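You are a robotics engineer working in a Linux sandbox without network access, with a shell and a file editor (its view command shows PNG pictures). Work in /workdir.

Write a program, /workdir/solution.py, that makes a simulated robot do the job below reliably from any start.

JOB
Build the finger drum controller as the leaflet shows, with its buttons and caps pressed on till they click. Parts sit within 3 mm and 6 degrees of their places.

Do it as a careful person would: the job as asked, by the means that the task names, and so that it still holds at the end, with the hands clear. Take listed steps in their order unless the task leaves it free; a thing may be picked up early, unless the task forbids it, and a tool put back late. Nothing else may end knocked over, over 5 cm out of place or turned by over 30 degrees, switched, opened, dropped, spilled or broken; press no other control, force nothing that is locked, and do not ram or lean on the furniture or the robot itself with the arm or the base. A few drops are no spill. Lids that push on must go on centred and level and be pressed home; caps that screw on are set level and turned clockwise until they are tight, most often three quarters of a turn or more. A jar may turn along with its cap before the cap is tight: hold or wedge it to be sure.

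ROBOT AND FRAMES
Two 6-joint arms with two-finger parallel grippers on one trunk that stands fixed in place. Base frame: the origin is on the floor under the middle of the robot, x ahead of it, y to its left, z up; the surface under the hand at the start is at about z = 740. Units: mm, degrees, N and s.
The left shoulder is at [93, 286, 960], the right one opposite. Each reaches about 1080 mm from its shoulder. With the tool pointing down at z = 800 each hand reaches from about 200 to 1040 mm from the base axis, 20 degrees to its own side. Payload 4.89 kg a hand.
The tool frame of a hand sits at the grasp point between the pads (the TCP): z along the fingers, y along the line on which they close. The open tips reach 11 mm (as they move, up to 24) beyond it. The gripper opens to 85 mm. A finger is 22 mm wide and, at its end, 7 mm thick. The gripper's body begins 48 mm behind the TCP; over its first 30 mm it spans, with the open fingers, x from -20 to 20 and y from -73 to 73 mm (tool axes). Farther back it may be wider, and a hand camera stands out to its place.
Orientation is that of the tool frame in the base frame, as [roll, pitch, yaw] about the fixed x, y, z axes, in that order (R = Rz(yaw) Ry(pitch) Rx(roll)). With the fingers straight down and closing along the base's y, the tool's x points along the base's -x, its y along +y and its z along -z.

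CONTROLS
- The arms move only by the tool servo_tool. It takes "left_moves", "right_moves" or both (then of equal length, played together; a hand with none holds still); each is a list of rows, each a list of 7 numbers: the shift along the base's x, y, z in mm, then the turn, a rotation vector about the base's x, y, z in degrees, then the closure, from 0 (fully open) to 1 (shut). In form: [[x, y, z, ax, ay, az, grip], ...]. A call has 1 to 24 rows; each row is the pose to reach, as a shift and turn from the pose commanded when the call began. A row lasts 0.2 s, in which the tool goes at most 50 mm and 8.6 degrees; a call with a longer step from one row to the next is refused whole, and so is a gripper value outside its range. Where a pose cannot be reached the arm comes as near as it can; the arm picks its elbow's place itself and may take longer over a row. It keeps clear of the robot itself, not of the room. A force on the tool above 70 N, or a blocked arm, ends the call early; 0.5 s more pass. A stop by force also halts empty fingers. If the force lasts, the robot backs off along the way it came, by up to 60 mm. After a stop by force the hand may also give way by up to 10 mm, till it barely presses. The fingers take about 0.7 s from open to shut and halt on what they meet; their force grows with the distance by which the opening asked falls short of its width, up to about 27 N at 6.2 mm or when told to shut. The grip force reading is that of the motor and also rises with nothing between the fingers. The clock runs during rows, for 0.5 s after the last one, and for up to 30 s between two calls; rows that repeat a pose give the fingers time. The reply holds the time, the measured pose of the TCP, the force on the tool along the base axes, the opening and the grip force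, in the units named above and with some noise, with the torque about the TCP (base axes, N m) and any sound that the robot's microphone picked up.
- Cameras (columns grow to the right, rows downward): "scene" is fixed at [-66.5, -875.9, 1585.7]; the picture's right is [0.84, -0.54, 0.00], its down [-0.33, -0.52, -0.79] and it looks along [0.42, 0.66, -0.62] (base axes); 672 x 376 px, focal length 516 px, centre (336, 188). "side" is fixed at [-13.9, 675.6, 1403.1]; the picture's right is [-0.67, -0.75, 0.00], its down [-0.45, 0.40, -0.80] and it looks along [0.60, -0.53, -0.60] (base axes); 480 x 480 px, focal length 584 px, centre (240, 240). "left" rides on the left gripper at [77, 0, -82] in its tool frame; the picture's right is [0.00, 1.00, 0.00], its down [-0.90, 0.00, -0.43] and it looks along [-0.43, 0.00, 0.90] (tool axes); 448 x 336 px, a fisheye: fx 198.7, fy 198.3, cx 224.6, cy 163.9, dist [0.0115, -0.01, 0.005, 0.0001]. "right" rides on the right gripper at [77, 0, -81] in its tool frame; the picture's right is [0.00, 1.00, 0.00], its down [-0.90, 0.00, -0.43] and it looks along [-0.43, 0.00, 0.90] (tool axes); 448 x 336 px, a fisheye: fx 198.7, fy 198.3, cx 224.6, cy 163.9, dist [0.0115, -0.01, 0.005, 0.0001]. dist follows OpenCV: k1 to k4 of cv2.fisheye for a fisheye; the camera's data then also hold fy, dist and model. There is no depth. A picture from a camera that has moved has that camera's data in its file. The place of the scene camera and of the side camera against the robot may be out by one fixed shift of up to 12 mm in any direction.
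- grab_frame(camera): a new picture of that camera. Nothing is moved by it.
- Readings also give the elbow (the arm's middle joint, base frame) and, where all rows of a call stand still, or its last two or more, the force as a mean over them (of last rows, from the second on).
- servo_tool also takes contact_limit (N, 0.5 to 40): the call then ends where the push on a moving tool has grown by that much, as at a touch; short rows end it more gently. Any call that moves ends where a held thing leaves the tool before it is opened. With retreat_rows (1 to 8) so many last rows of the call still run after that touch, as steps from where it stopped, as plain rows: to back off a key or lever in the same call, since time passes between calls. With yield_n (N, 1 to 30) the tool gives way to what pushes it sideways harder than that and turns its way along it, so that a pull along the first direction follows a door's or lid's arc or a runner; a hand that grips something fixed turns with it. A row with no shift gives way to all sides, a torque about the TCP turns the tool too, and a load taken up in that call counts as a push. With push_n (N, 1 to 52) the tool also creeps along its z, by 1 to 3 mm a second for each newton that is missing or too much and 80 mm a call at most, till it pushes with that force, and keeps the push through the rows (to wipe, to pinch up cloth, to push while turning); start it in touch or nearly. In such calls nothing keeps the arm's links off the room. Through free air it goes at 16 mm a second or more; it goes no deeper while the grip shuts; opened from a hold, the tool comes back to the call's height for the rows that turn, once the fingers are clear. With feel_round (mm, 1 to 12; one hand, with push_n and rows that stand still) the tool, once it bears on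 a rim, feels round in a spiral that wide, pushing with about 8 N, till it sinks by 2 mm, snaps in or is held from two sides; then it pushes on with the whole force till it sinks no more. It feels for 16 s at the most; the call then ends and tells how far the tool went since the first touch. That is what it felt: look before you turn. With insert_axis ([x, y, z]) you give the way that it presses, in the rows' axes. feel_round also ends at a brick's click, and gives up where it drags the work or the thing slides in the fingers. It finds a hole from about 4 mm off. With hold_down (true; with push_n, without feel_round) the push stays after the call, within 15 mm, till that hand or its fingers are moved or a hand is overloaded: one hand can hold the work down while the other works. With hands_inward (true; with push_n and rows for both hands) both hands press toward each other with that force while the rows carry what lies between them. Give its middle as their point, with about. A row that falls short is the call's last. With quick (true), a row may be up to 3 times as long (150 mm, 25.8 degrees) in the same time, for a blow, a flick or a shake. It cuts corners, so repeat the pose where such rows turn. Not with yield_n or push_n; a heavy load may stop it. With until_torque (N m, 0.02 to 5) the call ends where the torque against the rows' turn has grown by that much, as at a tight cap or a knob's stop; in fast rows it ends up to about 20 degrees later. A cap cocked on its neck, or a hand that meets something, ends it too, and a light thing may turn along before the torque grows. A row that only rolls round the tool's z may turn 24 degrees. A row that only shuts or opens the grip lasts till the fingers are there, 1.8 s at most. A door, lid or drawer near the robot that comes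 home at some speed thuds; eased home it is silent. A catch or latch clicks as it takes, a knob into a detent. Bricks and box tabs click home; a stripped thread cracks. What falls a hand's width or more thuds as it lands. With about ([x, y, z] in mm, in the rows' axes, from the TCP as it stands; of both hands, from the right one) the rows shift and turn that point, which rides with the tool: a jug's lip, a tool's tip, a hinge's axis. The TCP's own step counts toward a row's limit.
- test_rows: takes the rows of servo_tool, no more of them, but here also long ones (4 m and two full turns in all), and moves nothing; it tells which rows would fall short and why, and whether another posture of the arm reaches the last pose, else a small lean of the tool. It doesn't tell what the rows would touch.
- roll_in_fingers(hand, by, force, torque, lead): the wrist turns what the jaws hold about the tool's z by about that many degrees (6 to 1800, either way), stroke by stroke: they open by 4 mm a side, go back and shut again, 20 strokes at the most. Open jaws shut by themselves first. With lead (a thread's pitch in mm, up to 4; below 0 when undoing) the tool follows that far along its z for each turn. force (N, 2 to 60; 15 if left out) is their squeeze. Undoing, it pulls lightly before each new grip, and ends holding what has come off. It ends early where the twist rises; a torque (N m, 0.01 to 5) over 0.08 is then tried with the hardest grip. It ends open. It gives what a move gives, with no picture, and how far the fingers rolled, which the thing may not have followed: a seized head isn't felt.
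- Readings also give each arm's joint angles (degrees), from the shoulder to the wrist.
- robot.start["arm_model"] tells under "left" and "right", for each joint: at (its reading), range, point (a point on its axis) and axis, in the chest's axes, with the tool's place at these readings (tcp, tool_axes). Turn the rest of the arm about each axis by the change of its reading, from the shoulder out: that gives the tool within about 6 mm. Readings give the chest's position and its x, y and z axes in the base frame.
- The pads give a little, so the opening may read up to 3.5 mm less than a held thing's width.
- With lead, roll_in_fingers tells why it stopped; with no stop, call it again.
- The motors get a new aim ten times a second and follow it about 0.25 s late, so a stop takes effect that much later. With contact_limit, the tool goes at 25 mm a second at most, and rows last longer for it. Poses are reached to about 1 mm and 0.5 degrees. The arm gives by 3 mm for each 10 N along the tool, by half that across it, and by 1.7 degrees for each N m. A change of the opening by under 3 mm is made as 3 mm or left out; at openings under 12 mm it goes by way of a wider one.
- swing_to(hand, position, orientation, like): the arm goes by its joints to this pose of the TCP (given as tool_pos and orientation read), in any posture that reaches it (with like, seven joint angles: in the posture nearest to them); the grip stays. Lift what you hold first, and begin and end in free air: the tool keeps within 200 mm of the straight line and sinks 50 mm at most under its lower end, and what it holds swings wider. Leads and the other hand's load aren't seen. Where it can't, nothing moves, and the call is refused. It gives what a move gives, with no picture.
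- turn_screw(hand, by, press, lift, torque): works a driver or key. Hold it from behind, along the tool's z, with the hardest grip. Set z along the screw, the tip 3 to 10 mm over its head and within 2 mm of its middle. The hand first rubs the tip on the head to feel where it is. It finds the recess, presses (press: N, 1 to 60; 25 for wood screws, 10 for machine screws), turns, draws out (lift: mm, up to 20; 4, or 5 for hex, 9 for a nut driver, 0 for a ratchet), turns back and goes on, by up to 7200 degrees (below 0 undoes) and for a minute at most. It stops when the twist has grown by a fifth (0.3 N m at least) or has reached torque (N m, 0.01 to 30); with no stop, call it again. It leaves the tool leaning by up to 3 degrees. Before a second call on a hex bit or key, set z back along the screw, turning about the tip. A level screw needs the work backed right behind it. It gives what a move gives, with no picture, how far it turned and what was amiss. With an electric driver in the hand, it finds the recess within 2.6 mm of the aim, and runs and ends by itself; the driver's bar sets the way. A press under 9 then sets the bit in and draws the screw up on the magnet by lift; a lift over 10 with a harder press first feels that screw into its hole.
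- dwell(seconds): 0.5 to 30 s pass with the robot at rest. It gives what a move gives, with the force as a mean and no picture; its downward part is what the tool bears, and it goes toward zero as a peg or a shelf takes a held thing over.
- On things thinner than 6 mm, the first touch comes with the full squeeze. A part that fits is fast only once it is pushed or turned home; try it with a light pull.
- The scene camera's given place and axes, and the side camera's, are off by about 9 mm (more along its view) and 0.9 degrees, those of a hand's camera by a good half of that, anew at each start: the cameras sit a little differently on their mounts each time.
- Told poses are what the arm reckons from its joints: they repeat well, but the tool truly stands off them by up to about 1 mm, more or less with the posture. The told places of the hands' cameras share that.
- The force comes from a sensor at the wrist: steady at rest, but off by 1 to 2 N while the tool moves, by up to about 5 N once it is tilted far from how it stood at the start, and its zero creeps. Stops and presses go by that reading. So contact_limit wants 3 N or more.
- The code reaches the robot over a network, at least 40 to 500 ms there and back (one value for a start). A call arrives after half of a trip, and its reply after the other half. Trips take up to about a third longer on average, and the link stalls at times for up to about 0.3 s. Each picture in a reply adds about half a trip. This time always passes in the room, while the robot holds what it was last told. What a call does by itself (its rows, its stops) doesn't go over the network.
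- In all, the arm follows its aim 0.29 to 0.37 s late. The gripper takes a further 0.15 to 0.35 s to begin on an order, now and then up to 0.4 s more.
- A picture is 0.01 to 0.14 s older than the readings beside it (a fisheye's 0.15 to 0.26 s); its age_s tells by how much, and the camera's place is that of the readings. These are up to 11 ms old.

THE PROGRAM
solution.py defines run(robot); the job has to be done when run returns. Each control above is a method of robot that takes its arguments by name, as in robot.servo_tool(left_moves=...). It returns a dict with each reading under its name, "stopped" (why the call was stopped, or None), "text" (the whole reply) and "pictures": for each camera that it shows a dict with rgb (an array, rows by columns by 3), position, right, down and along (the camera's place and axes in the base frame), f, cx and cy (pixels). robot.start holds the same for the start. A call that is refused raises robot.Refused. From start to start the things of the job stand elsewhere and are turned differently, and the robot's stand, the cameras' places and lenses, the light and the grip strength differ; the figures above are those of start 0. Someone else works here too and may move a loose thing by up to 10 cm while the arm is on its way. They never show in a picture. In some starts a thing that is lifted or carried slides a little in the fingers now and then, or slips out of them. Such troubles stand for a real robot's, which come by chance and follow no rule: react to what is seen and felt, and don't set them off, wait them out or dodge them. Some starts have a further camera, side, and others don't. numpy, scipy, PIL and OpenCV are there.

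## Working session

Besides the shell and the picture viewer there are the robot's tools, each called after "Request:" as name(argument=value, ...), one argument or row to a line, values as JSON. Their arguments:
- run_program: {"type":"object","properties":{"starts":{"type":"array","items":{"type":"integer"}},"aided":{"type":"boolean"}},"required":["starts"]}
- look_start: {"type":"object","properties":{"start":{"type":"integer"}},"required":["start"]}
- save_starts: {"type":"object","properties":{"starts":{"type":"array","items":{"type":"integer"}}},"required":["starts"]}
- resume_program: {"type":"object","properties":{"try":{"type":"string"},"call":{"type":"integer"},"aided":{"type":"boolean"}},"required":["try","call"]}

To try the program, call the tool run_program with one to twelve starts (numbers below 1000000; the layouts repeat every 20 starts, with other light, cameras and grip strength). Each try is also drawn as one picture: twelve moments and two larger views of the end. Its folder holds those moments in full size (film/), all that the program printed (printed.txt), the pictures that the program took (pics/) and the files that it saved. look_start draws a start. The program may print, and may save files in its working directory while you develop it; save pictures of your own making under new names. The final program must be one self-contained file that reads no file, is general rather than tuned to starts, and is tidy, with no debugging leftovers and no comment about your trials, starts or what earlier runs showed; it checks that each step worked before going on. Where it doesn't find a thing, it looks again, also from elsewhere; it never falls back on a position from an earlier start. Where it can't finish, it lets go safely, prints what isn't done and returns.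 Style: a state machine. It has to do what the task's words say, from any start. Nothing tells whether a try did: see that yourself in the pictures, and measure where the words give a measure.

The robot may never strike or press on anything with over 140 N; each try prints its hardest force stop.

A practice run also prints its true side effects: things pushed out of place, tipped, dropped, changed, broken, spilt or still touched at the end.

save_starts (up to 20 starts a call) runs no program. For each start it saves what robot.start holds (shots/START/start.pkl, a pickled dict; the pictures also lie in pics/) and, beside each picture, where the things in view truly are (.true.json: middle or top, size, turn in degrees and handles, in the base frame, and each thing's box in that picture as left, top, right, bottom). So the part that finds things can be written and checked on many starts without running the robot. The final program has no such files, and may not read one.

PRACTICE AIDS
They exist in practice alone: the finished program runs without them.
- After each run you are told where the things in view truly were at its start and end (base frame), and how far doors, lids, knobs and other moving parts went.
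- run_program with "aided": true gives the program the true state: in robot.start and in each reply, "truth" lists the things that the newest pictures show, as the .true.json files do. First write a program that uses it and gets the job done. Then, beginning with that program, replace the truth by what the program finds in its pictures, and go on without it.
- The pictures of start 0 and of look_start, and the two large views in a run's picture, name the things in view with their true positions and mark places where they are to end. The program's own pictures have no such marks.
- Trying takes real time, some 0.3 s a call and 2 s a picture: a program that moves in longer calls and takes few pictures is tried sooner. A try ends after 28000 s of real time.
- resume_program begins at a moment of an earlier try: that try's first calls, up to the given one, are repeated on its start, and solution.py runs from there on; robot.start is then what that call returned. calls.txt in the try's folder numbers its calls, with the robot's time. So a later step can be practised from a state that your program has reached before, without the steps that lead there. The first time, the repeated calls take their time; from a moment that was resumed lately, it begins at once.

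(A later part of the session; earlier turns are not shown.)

Request:
run_program(
  starts=[43,70,52,62,66,67,73,76],
  aided=true,
)

```text
start 43: the program ran to its end; ended at 1155 s after 474 calls; force stops 0; side effects: none; picture: runs/027_start43/film.png
truly, at the start (base frame, mm): controller case middle [638.0, 125.0, 766.0], turned -90.0 degrees; green circuit board middle [643.0, -137.0, 766.0], turned -90.0 degrees; cream top panel middle [638.0, 390.0, 765.0], turned -90.0 degrees; red arcade button middle [366.0, 240.0, 753.0], turned 41.0 degrees; yellow arcade button middle [380.0, 449.0, 753.0], turned -145.0 degrees; blue arcade button middle [300.0, 274.0, 753.0], turned -173.0 degrees; blue arcade button middle [367.0, 305.0, 753.0], turned 159.0 degrees; red arcade button middle [490.0, 343.0, 762.0], turned 38.0 degrees; yellow arcade button middle [391.0, 171.0, 753.0], turned -11.0 degrees; silver encoder cap middle [484.0, 68.0, 757.0], turned 134.0 degrees; silver encoder cap middle [511.0, -11.0, 757.0], turned 114.0 degrees; silver encoder cap middle [382.0, -84.0, 748.0], turned 175.0 degrees; silver encoder cap middle [498.0, -192.0, 757.0], turned -76.0 degrees; orange fader cap middle [385.0, -241.0, 747.0], turned 127.0 degrees; grey project board middle [593.0, 125.0, 748.0], turned -90.0 degrees; controller leaflet middle [868.0, 37.0, 873.0], turned -92.0 degrees
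truly, at the end (base frame, mm): controller case middle [638.0, 125.0, 766.0], turned -90.0 degrees; green circuit board middle [638.0, 125.0, 776.0], turned -90.0 degrees; cream top panel middle [638.0, 125.0, 786.0], turned -90.0 degrees; red arcade button middle [589.0, 149.0, 780.0], turned 56.0 degrees; yellow arcade button middle [588.0, 101.0, 780.0], turned -144.0 degrees; blue arcade button middle [589.0, 197.0, 780.0], turned 69.0 degrees; blue arcade button middle [636.0, 101.0, 780.0], turned 169.0 degrees; red arcade button middle [637.0, 197.0, 780.0], turned 31.0 degrees; yellow arcade button middle [637.0, 149.0, 780.0], turned 7.0 degrees; silver encoder cap middle [691.0, 197.0, 792.0], turned 152.0 degrees; silver encoder cap middle [690.0, 149.0, 791.0], turned -107.0 degrees; silver encoder cap middle [690.0, 53.0, 791.0], turned 147.0 degrees; silver encoder cap middle [691.0, 101.0, 792.0], turned -93.0 degrees; orange fader cap middle [608.0, 53.0, 790.0], turned 89.0 degrees; cooler power button middle [589.0, -613.0, 760.0], slid to -0.0 (shut 0.0, open 1.0); cooler speed button middle [618.0, -582.0, 760.0], slid to -0.0 (shut 0.0, open 1.0)
truly, parts that move: cooler power button slides from 0 (shut) to 1 (open) mm: -0 at the start, -0 to -0 on the way, -0 at the end; cooler speed button slides from 0 (shut) to 1 (open) mm: -0 at the start, -0 to -0 on the way, -0 at the end; cooler swing button slides from 0 (shut) to 1 (open) mm: -0 at the start, -0 to -0 on the way, -0 at the end; cooler cool button slides from 0 (shut) to 1 (open) mm: -0 at the start, -0 to -0 on the way, -0 at the end; seventh cooler louvre turns from 0 (shut) to 35 (open) degrees: 0 at the start, 0 to 0 on the way, 0 at the end
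INSERT: the left arm's move ended early: injected drop
INSERT: the right arm's move ended early: injected drop
The controller is built.

start 70: the program ran to its end; ended at 1098 s after 477 calls; force stops 0; side effects: none; picture: runs/027_start70/film.png
truly, at the start (base frame, mm): controller case middle [638.0, 75.0, 766.0], turned -90.0 degrees; green circuit board middle [643.0, -187.0, 766.0], turned -90.0 degrees; cream top panel middle [638.0, 340.0, 765.0], turned -90.0 degrees; red arcade button middle [385.0, 141.0, 753.0], turned -125.0 degrees; yellow arcade button middle [496.0, 512.0, 753.0], turned -16.0 degrees; blue arcade button middle [352.0, 204.0, 753.0], turned -80.0 degrees; blue arcade button middle [481.0, 248.0, 762.0], turned -140.0 degrees; red arcade button middle [375.0, 379.0, 753.0], turned 1.0 degrees; yellow arcade button middle [413.0, 299.0, 754.0], turned 105.0 degrees; silver encoder cap middle [399.0, 78.0, 748.0], turned 160.0 degrees; silver encoder cap middle [413.0, -87.0, 748.0], turned -113.0 degrees; silver encoder cap middle [380.0, -193.0, 748.0], turned -129.0 degrees; silver encoder cap middle [458.0, -158.0, 757.0], turned -27.0 degrees; orange fader cap middle [393.0, -253.0, 747.0], turned -81.0 degrees; grey project board middle [593.0, 75.0, 748.0], turned -90.0 degrees; controller leaflet middle [866.0, 100.0, 873.0], turned -89.0 degrees
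truly, at the end (base frame, mm): controller case middle [638.0, 75.0, 766.0], turned -90.0 degrees; green circuit board middle [639.0, 75.0, 776.0], turned -90.0 degrees; cream top panel middle [639.0, 75.0, 786.0], turned -90.0 degrees; red arcade button middle [589.0, 99.0, 780.0], turned -82.0 degrees; yellow arcade button middle [589.0, 51.0, 780.0], turned -116.0 degrees; blue arcade button middle [589.0, 147.0, 780.0], turned -74.0 degrees; blue arcade button middle [637.0, 51.0, 780.0], turned -134.0 degrees; red arcade button middle [637.0, 147.0, 780.0], turned 2.0 degrees; yellow arcade button middle [637.0, 99.0, 780.0], turned 117.0 degrees; silver encoder cap middle [691.0, 147.0, 791.0], turned -168.0 degrees; silver encoder cap middle [691.0, 99.0, 791.0], turned -78.0 degrees; silver encoder cap middle [691.0, 3.0, 791.0], turned -145.0 degrees; silver encoder cap middle [691.0, 51.0, 791.0], turned -38.0 degrees; orange fader cap middle [609.0, 3.0, 789.0], turned -90.0 degrees; teal band t-shirt middle [617.0, 656.0, 773.0], its own corners (two of the hem, then the upper outer ends) [[614.0, 741.0, 745.0], [614.0, 664.0, 745.0], [518.0, 608.0, 747.0], [695.0, 716.0, 745.0]], the middle of its top edge [590.0, 571.0, 749.0], 21% lying open; cooler speed button middle [618.0, -632.0, 760.0], slid to -0.0 (shut 0.0, open 1.0)
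truly, parts that move: cooler power button slides from 0 (shut) to 1 (open) mm: -0 at the start, -0 to -0 on the way, -0 at the end; cooler speed button slides from 0 (shut) to 1 (open) mm: -0 at the start, -0 to -0 on the way, -0 at the end; cooler cool button slides from 0 (shut) to 1 (open) mm: -0 at the start, -0 to -0 on the way, -0 at the end
The controller is built.

start 52: the program ran to its end; ended at 1125 s after 484 calls; force stops 0; side effects: none; picture: runs/027_start52/film.png
truly, at the start (base frame, mm): controller case middle [688.0, 25.0, 766.0], turned -90.0 degrees; green circuit board middle [693.0, -237.0, 766.0], turned -90.0 degrees; cream top panel middle [688.0, 290.0, 765.0], turned -90.0 degrees; red arcade button middle [414.0, 291.0, 753.0], turned 111.0 degrees; yellow arcade button middle [408.0, 395.0, 753.0], turned -93.0 degrees; blue arcade button middle [577.0, 140.0, 762.0], turned 13.0 degrees; blue arcade button middle [470.0, 73.0, 753.0], turned -92.0 degrees; red arcade button middle [495.0, 322.0, 762.0], turned -161.0 degrees; yellow arcade button middle [572.0, 54.0, 762.0], turned -65.0 degrees; silver encoder cap middle [489.0, 3.0, 757.0], turned -55.0 degrees; silver encoder cap middle [575.0, 4.0, 757.0], turned 119.0 degrees; silver encoder cap middle [439.0, -233.0, 748.0], turned 101.0 degrees; silver encoder cap middle [420.0, -187.0, 748.0], turned -120.0 degrees; orange fader cap middle [458.0, -318.0, 747.0], turned -19.0 degrees; grey project board middle [643.0, 25.0, 748.0], turned -90.0 degrees; controller leaflet middle [926.0, 12.0, 873.0], turned -89.0 degrees
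truly, at the end (base frame, mm): controller case middle [688.0, 25.0, 766.0], turned -90.0 degrees; green circuit board middle [688.0, 25.0, 776.0], turned -90.0 degrees; cream top panel middle [689.0, 24.0, 786.0], turned -90.0 degrees; red arcade button middle [639.0, 48.0, 780.0], turned 123.0 degrees; yellow arcade button middle [639.0, 0.0, 780.0], turned -84.0 degrees; blue arcade button middle [687.0, 0.0, 780.0], turned 21.0 degrees; blue arcade button middle [639.0, 96.0, 780.0], turned -76.0 degrees; red arcade button middle [687.0, 96.0, 780.0], turned -164.0 degrees; yellow arcade button middle [687.0, 48.0, 780.0], turned -51.0 degrees; silver encoder cap middle [740.0, 49.0, 791.0], turned -40.0 degrees; silver encoder cap middle [740.0, 97.0, 791.0], turned 134.0 degrees; silver encoder cap middle [741.0, -47.0, 792.0], turned 88.0 degrees; silver encoder cap middle [741.0, 1.0, 791.0], turned 90.0 degrees; orange fader cap middle [659.0, -47.0, 789.0], turned 90.0 degrees; teal band t-shirt middle [678.0, 619.0, 776.0], its own corners (two of the hem, then the upper outer ends) [[673.0, 698.0, 745.0], [681.0, 626.0, 745.0], [579.0, 569.0, 745.0], [754.0, 673.0, 745.0]], the middle of its top edge [654.0, 535.0, 749.0], 21% lying open; shirt basket middle [668.0, 622.0, 785.0], turned 180.0 degrees
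truly, parts that move: cooler power button slides from 0 (shut) to 1 (open) mm: -0 at the start, -0 to -0 on the way, -0 at the end; cooler speed button slides from 0 (shut) to 1 (open) mm: -0 at the start, -0 to -0 on the way, -0 at the end
TAKE_SHEET: the right arm's move ended early: stopped in row 4 (right hand): the held thing left the tool; the commanded pose is now the measured one
INSERT: the left arm's move ended early: stopped in row 12 (left hand): the held thing left the tool; the commanded pose is now the measured one
INSERT: the right arm's move ended early: injected drop
The controller is built.

start 62: the program ran to its end; ended at 1325 s after 491 calls; force stops 0; side effects: none; picture: runs/027_start62/film.png
truly, at the start (base frame, mm): controller case middle [665.0, 18.0, 766.0], turned 85.0 degrees; green circuit board middle [643.0, -237.0, 766.0], turned -90.0 degrees; cream top panel middle [638.0, 290.0, 765.0], turned -90.0 degrees; red arcade button middle [528.0, 104.0, 762.0], turned -32.0 degrees; yellow arcade button middle [467.0, 395.0, 762.0], turned -121.0 degrees; blue arcade button middle [508.0, 24.0, 762.0], turned 121.0 degrees; blue arcade button middle [392.0, 75.0, 753.0], turned -66.0 degrees; red arcade button middle [352.0, 213.0, 753.0], turned 105.0 degrees; yellow arcade button middle [453.0, 244.0, 762.0], turned -17.0 degrees; silver encoder cap middle [461.0, 42.0, 757.0], turned -105.0 degrees; silver encoder cap middle [451.0, -143.0, 757.0], turned -4.0 degrees; silver encoder cap middle [476.0, -199.0, 757.0], turned -70.0 degrees; silver encoder cap middle [412.0, -245.0, 748.0], turned -145.0 degrees; orange fader cap middle [386.0, -304.0, 747.0], turned 96.0 degrees; teal band t-shirt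 middle [628.0, 619.0, 776.0], its own corners (two of the hem, then the upper outer ends) [[623.0, 698.0, 745.0], [631.0, 626.0, 745.0], [529.0, 569.0, 745.0], [704.0, 673.0, 745.0]], the middle of its top edge [604.0, 535.0, 749.0], 21% lying open; shirt basket middle [618.0, 622.0, 785.0], turned 180.0 degrees
truly, at the end (base frame, mm): controller case middle [665.0, 18.0, 766.0], turned 85.0 degrees; green circuit board middle [666.0, 18.0, 776.0], turned 85.0 degrees; cream top panel middle [665.0, 18.0, 786.0], turned 86.0 degrees; red arcade button middle [662.0, -54.0, 780.0], turned -25.0 degrees; yellow arcade button middle [717.0, 38.0, 780.0], turned -85.0 degrees; blue arcade button middle [669.0, 42.0, 780.0], turned 127.0 degrees; blue arcade button middle [710.0, -58.0, 780.0], turned -39.0 degrees; red arcade button middle [713.0, -10.0, 780.0], turned 107.0 degrees; yellow arcade button middle [665.0, -6.0, 780.0], turned -13.0 degrees; silver encoder cap middle [608.0, -50.0, 791.0], turned -101.0 degrees; silver encoder cap middle [612.0, -2.0, 792.0], turned -28.0 degrees; silver encoder cap middle [616.0, 46.0, 791.0], turned -86.0 degrees; silver encoder cap middle [620.0, 94.0, 791.0], turned -154.0 degrees; orange fader cap middle [701.0, 87.0, 789.0], turned 86.0 degrees; teal band t-shirt middle [628.0, 619.0, 776.0], its own corners (two of the hem, then the upper outer ends) [[623.0, 698.0, 745.0], [631.0, 626.0, 745.0], [529.0, 569.0, 745.0], [704.0, 673.0, 745.0]], the middle of its top edge [604.0, 535.0, 749.0], 21% lying open; shirt basket middle [618.0, 622.0, 785.0], turned 180.0 degrees
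truly, parts that move: cooler speed button slides from 0 (shut) to 1 (open) mm: -0 at the start, -0 to -0 on the way, -0 at the end
SEAT_SHEET: the left arm's move ended early: injected drop
INSERT: the left arm's move ended early: injected drop
INSERT: the right arm's move ended early: injected drop
The controller is built.

start 66: the program ran to its end; ended at 1091 s after 432 calls; force stops 0; side effects: none; picture: runs/027_start66/film.png
truly, at the start (base frame, mm): controller case middle [718.0, 76.0, 766.0], turned -86.0 degrees; green circuit board middle [743.0, -187.0, 766.0], turned -90.0 degrees; cream top panel middle [738.0, 340.0, 765.0], turned -90.0 degrees; red arcade button middle [540.0, 276.0, 762.0], turned 129.0 degrees; yellow arcade button middle [405.0, 413.0, 753.0], turned -30.0 degrees; blue arcade button middle [540.0, 352.0, 762.0], turned 41.0 degrees; blue arcade button middle [594.0, 140.0, 762.0], turned -123.0 degrees; red arcade button middle [588.0, 360.0, 762.0], turned -90.0 degrees; yellow arcade button middle [490.0, 214.0, 753.0], turned -97.0 degrees; silver encoder cap middle [496.0, -6.0, 748.0], turned 100.0 degrees; silver encoder cap middle [475.0, -94.0, 748.0], turned -57.0 degrees; silver encoder cap middle [573.0, -115.0, 757.0], turned -128.0 degrees; silver encoder cap middle [503.0, -158.0, 748.0], turned 69.0 degrees; orange fader cap middle [559.0, -307.0, 756.0], turned -20.0 degrees; grey project board middle [693.0, 75.0, 748.0], turned -90.0 degrees
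truly, at the end (base frame, mm): controller case middle [718.0, 76.0, 766.0], turned -86.0 degrees; green circuit board middle [718.0, 76.0, 776.0], turned -86.0 degrees; cream top panel middle [719.0, 76.0, 786.0], turned -86.0 degrees; red arcade button middle [711.0, 148.0, 780.0], turned 147.0 degrees; yellow arcade button middle [671.0, 49.0, 780.0], turned -22.0 degrees; blue arcade button middle [663.0, 144.0, 780.0], turned 60.0 degrees; blue arcade button middle [718.0, 52.0, 780.0], turned -106.0 degrees; red arcade button middle [667.0, 96.0, 780.0], turned -89.0 degrees; yellow arcade button middle [715.0, 100.0, 780.0], turned -78.0 degrees; silver encoder cap middle [765.0, 152.0, 791.0], turned 113.0 degrees; silver encoder cap middle [772.0, 56.0, 791.0], turned -69.0 degrees; silver encoder cap middle [768.0, 104.0, 791.0], turned -132.0 degrees; silver encoder cap middle [776.0, 9.0, 792.0], turned -18.0 degrees; orange fader cap middle [694.0, 2.0, 789.0], turned -86.0 degrees; cooler power button middle [689.0, -663.0, 760.0], slid to -0.0 (shut 0.0, open 1.0); cooler speed button middle [718.0, -632.0, 760.0], slid to -0.0 (shut 0.0, open 1.0)
truly, parts that move: cooler power button slides from 0 (shut) to 1 (open) mm: -0 at the start, -0 to -0 on the way, -0 at the end; cooler speed button slides from 0 (shut) to 1 (open) mm: -0 at the start, -0 to -0 on the way, -0 at the end; seventh cooler louvre turns from 0 (shut) to 35 (open) degrees: 0 at the start, 0 to 0 on the way, 0 at the end; sixth cooler louvre turns from 0 (shut) to 35 (open) degrees: 0 at the start, 0 to 0 on the way, 0 at the end; cooler swing button slides from 0 (shut) to 1 (open) mm: -0 at the start, -0 to -0 on the way, -0 at the end; cooler cool button slides from 0 (shut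) to 1 (open) mm: -0 at the start, -0 to -0 on the way, -0 at the end
INSERT: the left arm's move ended early: injected drop
INSERT: the right arm's move ended early: injected drop
The controller is built.

start 67: the program ran to its end; ended at 1000 s after 462 calls; force stops 0; side effects: none; picture: runs/027_start67/film.png
truly, at the start (base frame, mm): controller case middle [792.0, -4.0, 766.0], turned 180.0 degrees; green circuit board middle [793.0, -237.0, 766.0], turned -90.0 degrees; cream top panel middle [788.0, 290.0, 765.0], turned -90.0 degrees; red arcade button middle [531.0, 204.0, 753.0], turned -17.0 degrees; yellow arcade button middle [548.0, 399.0, 753.0], turned 118.0 degrees; blue arcade button middle [634.0, 123.0, 762.0], turned 35.0 degrees; blue arcade button middle [589.0, 284.0, 762.0], turned 139.0 degrees; red arcade button middle [507.0, 142.0, 753.0], turned -170.0 degrees; yellow arcade button middle [719.0, 121.0, 762.0], turned 176.0 degrees; silver encoder cap middle [496.0, -80.0, 748.0], turned 109.0 degrees; silver encoder cap middle [650.0, -51.0, 757.0], turned -110.0 degrees; silver encoder cap middle [592.0, -225.0, 757.0], turned 146.0 degrees; silver encoder cap middle [645.0, -253.0, 757.0], turned -47.0 degrees; orange fader cap middle [583.0, -385.0, 747.0], turned -139.0 degrees; grey project board middle [743.0, 25.0, 748.0], turned -90.0 degrees
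truly, at the end (base frame, mm): controller case middle [791.0, -5.0, 766.0], turned 180.0 degrees; green circuit board middle [791.0, -5.0, 776.0], turned 180.0 degrees; cream top panel middle [791.0, -5.0, 786.0], turned 180.0 degrees; red arcade button middle [815.0, 45.0, 780.0], turned -88.0 degrees; yellow arcade button middle [767.0, 46.0, 780.0], turned 28.0 degrees; blue arcade button middle [767.0, -2.0, 780.0], turned -32.0 degrees; blue arcade button middle [863.0, 45.0, 780.0], turned 48.0 degrees; red arcade button middle [863.0, -3.0, 780.0], turned 123.0 degrees; yellow arcade button middle [815.0, -3.0, 780.0], turned 104.0 degrees; silver encoder cap middle [496.0, -80.0, 748.0], turned 109.0 degrees; silver encoder cap middle [742.0, -59.0, 790.0], turned -96.0 degrees; silver encoder cap middle [704.0, -140.0, 757.0], turned 177.0 degrees; silver encoder cap middle [863.0, -57.0, 791.0], turned 30.0 degrees; orange fader cap middle [583.0, -385.0, 747.0], turned -139.0 degrees
truly, parts that move: cooler swing button slides from 0 (shut) to 1 (open) mm: -0 at the start, -0 to -0 on the way, -0 at the end; cooler cool button slides from 0 (shut) to 1 (open) mm: -0 at the start, -0 to -0 on the way, -0 at the end; seventh cooler louvre turns from 0 (shut) to 35 (open) degrees: 0 at the start, 0 to 0 on the way, 0 at the end
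INSERT: the left arm's move ended early: injected drop
INSERT: the right arm's move ended early: injected drop
TURN_OVER: the fingers met something over the encoder cap
TURN_OVER: the fingers met something over the encoder cap
TURN_OVER: the fingers met something over the encoder cap
TURN_OVER: the fingers met something over the encoder cap
TURN_OVER: the fingers met something over the encoder cap
TURN_OVER: the fingers met something over the encoder cap
TURN_OVER: the fingers met something over the encoder cap
TURN_OVER: the fingers met something over the encoder cap
TURN_OVER: the fingers met something over the encoder cap
Not done: encoder cap, encoder cap, encoder cap, fader cap, the last check

start 73: the program ran to its end; ended at 1136 s after 508 calls; force stops 0; side effects: none; picture: runs/027_start73/film.png
truly, at the start (base frame, mm): controller case middle [738.0, 75.0, 766.0], turned -90.0 degrees; green circuit board middle [743.0, -187.0, 766.0], turned -90.0 degrees; cream top panel middle [738.0, 340.0, 765.0], turned -90.0 degrees; red arcade button middle [483.0, 169.0, 753.0], turned -157.0 degrees; yellow arcade button middle [551.0, 446.0, 762.0], turned -17.0 degrees; blue arcade button middle [606.0, 121.0, 762.0], turned -155.0 degrees; blue arcade button middle [620.0, 186.0, 762.0], turned 45.0 degrees; red arcade button middle [485.0, 228.0, 753.0], turned 79.0 degrees; yellow arcade button middle [430.0, 293.0, 753.0], turned -7.0 degrees; silver encoder cap middle [480.0, -10.0, 748.0], turned 54.0 degrees; silver encoder cap middle [641.0, -73.0, 757.0], turned 22.0 degrees; silver encoder cap middle [475.0, -122.0, 748.0], turned -102.0 degrees; silver encoder cap middle [479.0, -190.0, 748.0], turned 3.0 degrees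; orange fader cap middle [517.0, -273.0, 751.0], turned 26.0 degrees; grey project board middle [693.0, 75.0, 748.0], turned -90.0 degrees; controller leaflet middle [974.0, 88.0, 873.0], turned -89.0 degrees
truly, at the end (base frame, mm): controller case middle [738.0, 75.0, 766.0], turned -90.0 degrees; green circuit board middle [739.0, 75.0, 776.0], turned -90.0 degrees; cream top panel middle [739.0, 75.0, 786.0], turned -90.0 degrees; red arcade button middle [737.0, 147.0, 780.0], turned -150.0 degrees; yellow arcade button middle [689.0, 51.0, 780.0], turned -21.0 degrees; blue arcade button middle [737.0, 51.0, 780.0], turned -140.0 degrees; blue arcade button middle [689.0, 147.0, 780.0], turned 55.0 degrees; red arcade button middle [689.0, 99.0, 780.0], turned 98.0 degrees; yellow arcade button middle [737.0, 99.0, 780.0], turned 14.0 degrees; silver encoder cap middle [791.0, 99.0, 791.0], turned 76.0 degrees; silver encoder cap middle [791.0, 147.0, 792.0], turned 39.0 degrees; silver encoder cap middle [791.0, 51.0, 791.0], turned -110.0 degrees; silver encoder cap middle [791.0, 4.0, 792.0], turned -16.0 degrees; orange fader cap middle [709.0, 3.0, 789.0], turned -90.0 degrees; cooler power button middle [689.0, -663.0, 760.0], slid to -0.0 (shut 0.0, open 1.0); cooler speed button middle [718.0, -632.0, 760.0], slid to -0.0 (shut 0.0, open 1.0)
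truly, parts that move: cooler power button slides from 0 (shut) to 1 (open) mm: -0 at the start, -0 to -0 on the way, -0 at the end; cooler speed button slides from 0 (shut) to 1 (open) mm: -0 at the start, -0 to -0 on the way, -0 at the end; cooler swing button slides from 0 (shut) to 1 (open) mm: -0 at the start, -0 to -0 on the way, -0 at the end; cooler cool button slides from 0 (shut) to 1 (open) mm: -0 at the start, -0 to -0 on the way, -0 at the end
SEAT_SHEET: the right arm's move ended early: injected drop
INSERT: the left arm's move ended early: injected drop
INSPECT: the fader cap is no longer where it was
INSERT: the right arm's move ended early: injected drop
The controller is built.

start 76: the program ran to its end; ended at 1383 s after 577 calls; force stops 0; side effects: none; picture: runs/027_start76/film.png
truly, at the start (base frame, mm): controller case middle [646.0, 96.0, 766.0], turned -90.0 degrees; green circuit board middle [650.0, -166.0, 766.0], turned -90.0 degrees; cream top panel middle [647.0, 361.0, 765.0], turned -90.0 degrees; red arcade button middle [367.0, 184.0, 753.0], turned 160.0 degrees; yellow arcade button middle [394.0, 449.0, 753.0], turned 95.0 degrees; blue arcade button middle [418.0, 126.0, 753.0], turned 138.0 degrees; blue arcade button middle [500.0, 287.0, 762.0], turned -97.0 degrees; red arcade button middle [515.0, 185.0, 762.0], turned 157.0 degrees; yellow arcade button middle [395.0, 284.0, 753.0], turned 104.0 degrees; silver encoder cap middle [474.0, 34.0, 757.0], turned 57.0 degrees; silver encoder cap middle [456.0, -73.0, 757.0], turned 8.0 degrees; silver encoder cap middle [452.0, -158.0, 757.0], turned 139.0 degrees; silver encoder cap middle [388.0, -149.0, 748.0], turned -140.0 degrees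; orange fader cap middle [415.0, -226.0, 747.0], turned 90.0 degrees; grey project board middle [601.0, 96.0, 748.0], turned -90.0 degrees; teal band t-shirt middle [628.0, 669.0, 776.0], its own corners (two of the hem, then the upper outer ends) [[623.0, 748.0, 745.0], [631.0, 676.0, 745.0], [529.0, 619.0, 745.0], [704.0, 723.0, 745.0]], the middle of its top edge [605.0, 585.0, 749.0], 21% lying open
truly, at the end (base frame, mm): controller case middle [646.0, 96.0, 766.0], turned -90.0 degrees; green circuit board middle [647.0, 96.0, 776.0], turned -90.0 degrees; cream top panel middle [647.0, 96.0, 786.0], turned -90.0 degrees; red arcade button middle [597.0, 121.0, 780.0], turned -180.0 degrees; yellow arcade button middle [597.0, 73.0, 780.0], turned 18.0 degrees; blue arcade button middle [645.0, 72.0, 780.0], turned 150.0 degrees; blue arcade button middle [597.0, 169.0, 780.0], turned -96.0 degrees; red arcade button middle [645.0, 168.0, 780.0], turned 163.0 degrees; yellow arcade button middle [645.0, 120.0, 780.0], turned 119.0 degrees; silver encoder cap middle [699.0, 167.0, 792.0], turned 98.0 degrees; silver encoder cap middle [699.0, 119.0, 792.0], turned 40.0 degrees; silver encoder cap middle [698.0, 71.0, 791.0], turned 119.0 degrees; silver encoder cap middle [698.0, 23.0, 791.0], turned -165.0 degrees; orange fader cap middle [616.0, 24.0, 790.0], turned 89.0 degrees; cooler speed button middle [618.0, -632.0, 760.0], slid to -0.0 (shut 0.0, open 1.0); teal band t-shirt middle [628.0, 669.0, 776.0], its own corners (two of the hem, then the upper outer ends) [[623.0, 748.0, 745.0], [631.0, 676.0, 745.0], [529.0, 619.0, 745.0], [704.0, 723.0, 745.0]], the middle of its top edge [605.0, 585.0, 749.0], 21% lying open
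truly, parts that move: cooler power button slides from 0 (shut) to 1 (open) mm: -0 at the start, -0 to -0 on the way, -0 at the end; cooler speed button slides from 0 (shut) to 1 (open) mm: -0 at the start, -0 to -0 on the way, -0 at the end; cooler swing button slides from 0 (shut) to 1 (open) mm: -0 at the start, -0 to -0 on the way, -0 at the end; cooler cool button slides from 0 (shut) to 1 (open) mm: -0 at the start, -0 to -0 on the way, -0 at the end
TAKE_SHEET: the circuit board has been moved
INSERT: the left arm's move ended early: stopped in row 7 (left hand): the held thing left the tool; the commanded pose is now the measured one
INSERT: the left arm's move ended early: injected drop
INSERT: the left arm's move ended early: injected drop
INSPECT: the encoder cap is no longer where it was
INSERT: the left arm's move ended early: injected drop
INSERT: the right arm's move ended early: injected drop
The controller is built.
```

```bash
cd /workdir && ls && wc -l src/*.py && tail -60 runs/027_start67/log.txt
```

```text
final.py
mk.sh
pics
runs
shots
solution.py
src
src_018
src_023
src_025
src_027
start0
w
   84 src/dev.py
  548 src/p1.py
  411 src/p2.py
  834 src/p3.py
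 1877 total
  take 19 33 1.33 [-0.5   0.27  0.  ] 0.31
     #386 [740.9, -58.7, 812.0] [0.2, -0.6, -0.4] 33.70 TOUCH
  !!!! Fault('the fingers met something over the encoder cap')
  == RECOVER #386 cpu 141
  == INSPECT #388 cpu 141
     found encoder cap [741. -59. 790.] 90.00 0.19 2
     found encoder cap [742. -59. 790.] 90.00 0.29 4
  refine 0.39 0.39 10.00 [ 0.1  -0.04  0.  ]
  inspect encoder cap [741.55 -59.35 789.92] 90.00 84.00
  == TURN_OVER #397 cpu 145
  turn over right -0.00 -0.00 [626.24  83.39 776.91] -105.00
  take 19 33 1.33 [-0.29  0.71  0.  ] 0.32
     #401 [740.8, -57.9, 811.8] [0.2, -0.1, -0.3] 33.70 TOUCH
  !!!! Fault('the fingers met something over the encoder cap')
  == RECOVER #401 cpu 146
  == INSPECT #403 cpu 146
     found encoder cap [740. -59. 790.] 90.00 0.18 2
     found encoder cap [741. -59. 790.] 90.00 0.29 4
  refine 0.38 0.39 10.00 [-0.21  0.06 -1.2 ]
  inspect encoder cap [741.44 -59.01 789.92] 90.00 85.50
  == TURN_OVER #412 cpu 149
  turn over right -0.00 -0.00 [626.24  83.39 776.91] -105.00
  take 19 33 1.23 [0.01 0.19 0.  ] 0.24
     #416 [741.4, -58.3, 812.0] [-0.2, -0.5, -0.5] 33.20 TOUCH
  !!!! Fault('the fingers met something over the encoder cap')
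  == RECOVER #416 cpu 150
  == INSPECT #418 cpu 150
     found encoder cap [741. -59. 790.] 90.00 0.17 2
     found encoder cap [742. -59. 790.] 90.00 0.28 4
  refine 0.39 0.39 0.00 [0. 0. 0.]
  inspect encoder cap [741.44 -59.28 789.92] 90.00 85.50
  == TURN_OVER #427 cpu 153
  turn over right -0.00 -0.00 [626.24  83.39 776.91] -105.00
  take 19 33 1.23 [-0.35  0.44  0.  ] 0.20
     #431 [742.0, -58.8, 812.2] [0.0, -0.3, -0.6] 32.80 TOUCH
  !!!! Fault('the fingers met something over the encoder cap')
  == RECOVER #431 cpu 153
  == INSPECT #433 cpu 153
     found encoder cap [741. -59. 790.] 90.00 0.18 2
     found encoder cap [741. -59. 790.] 90.00 0.29 4
  refine 0.39 0.39 4.00 [ 0.02 -0.01  0.  ]
  inspect encoder cap [741.61 -59.25 789.92] 90.00 85.50
  == TURN_OVER #442 cpu 157
  turn over right -0.00 -0.00 [626.24  83.39 776.91] -105.00
  take 19 33 1.23 [-0.65  0.54  0.  ] 0.36
     #446 [741.4, -57.8, 811.8] [-0.3, -0.3, -0.2] 32.50 TOUCH
  !!!! Fault('the fingers met something over the encoder cap')
  == RECOVER #446 cpu 158
  == INSPECT #448 cpu 158
     found encoder cap [741. -59. 790.] 90.00 0.18 2
     found encoder cap [742. -59. 790.] 90.00 0.27 4
  refine 0.37 0.37 0.00 [0. 0. 0.]
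  inspect encoder cap [741.69 -59.22 789.92] 90.00 84.00
  == TURN_OVER #457 cpu 162
  turn over right -0.00 -0.00 [626.24  83.39 776.91] -105.00
  take 19 33 1.33 [-0.36  0.5   0.  ] 0.27
     #461 [741.3, -57.8, 812.0] [-0.6, 0.1, -0.2] 33.20 TOUCH
  !!!! Fault('the fingers met something over the encoder cap')
  == GIVE_UP #461 cpu 163
  == FINISH #461 cpu 163
```

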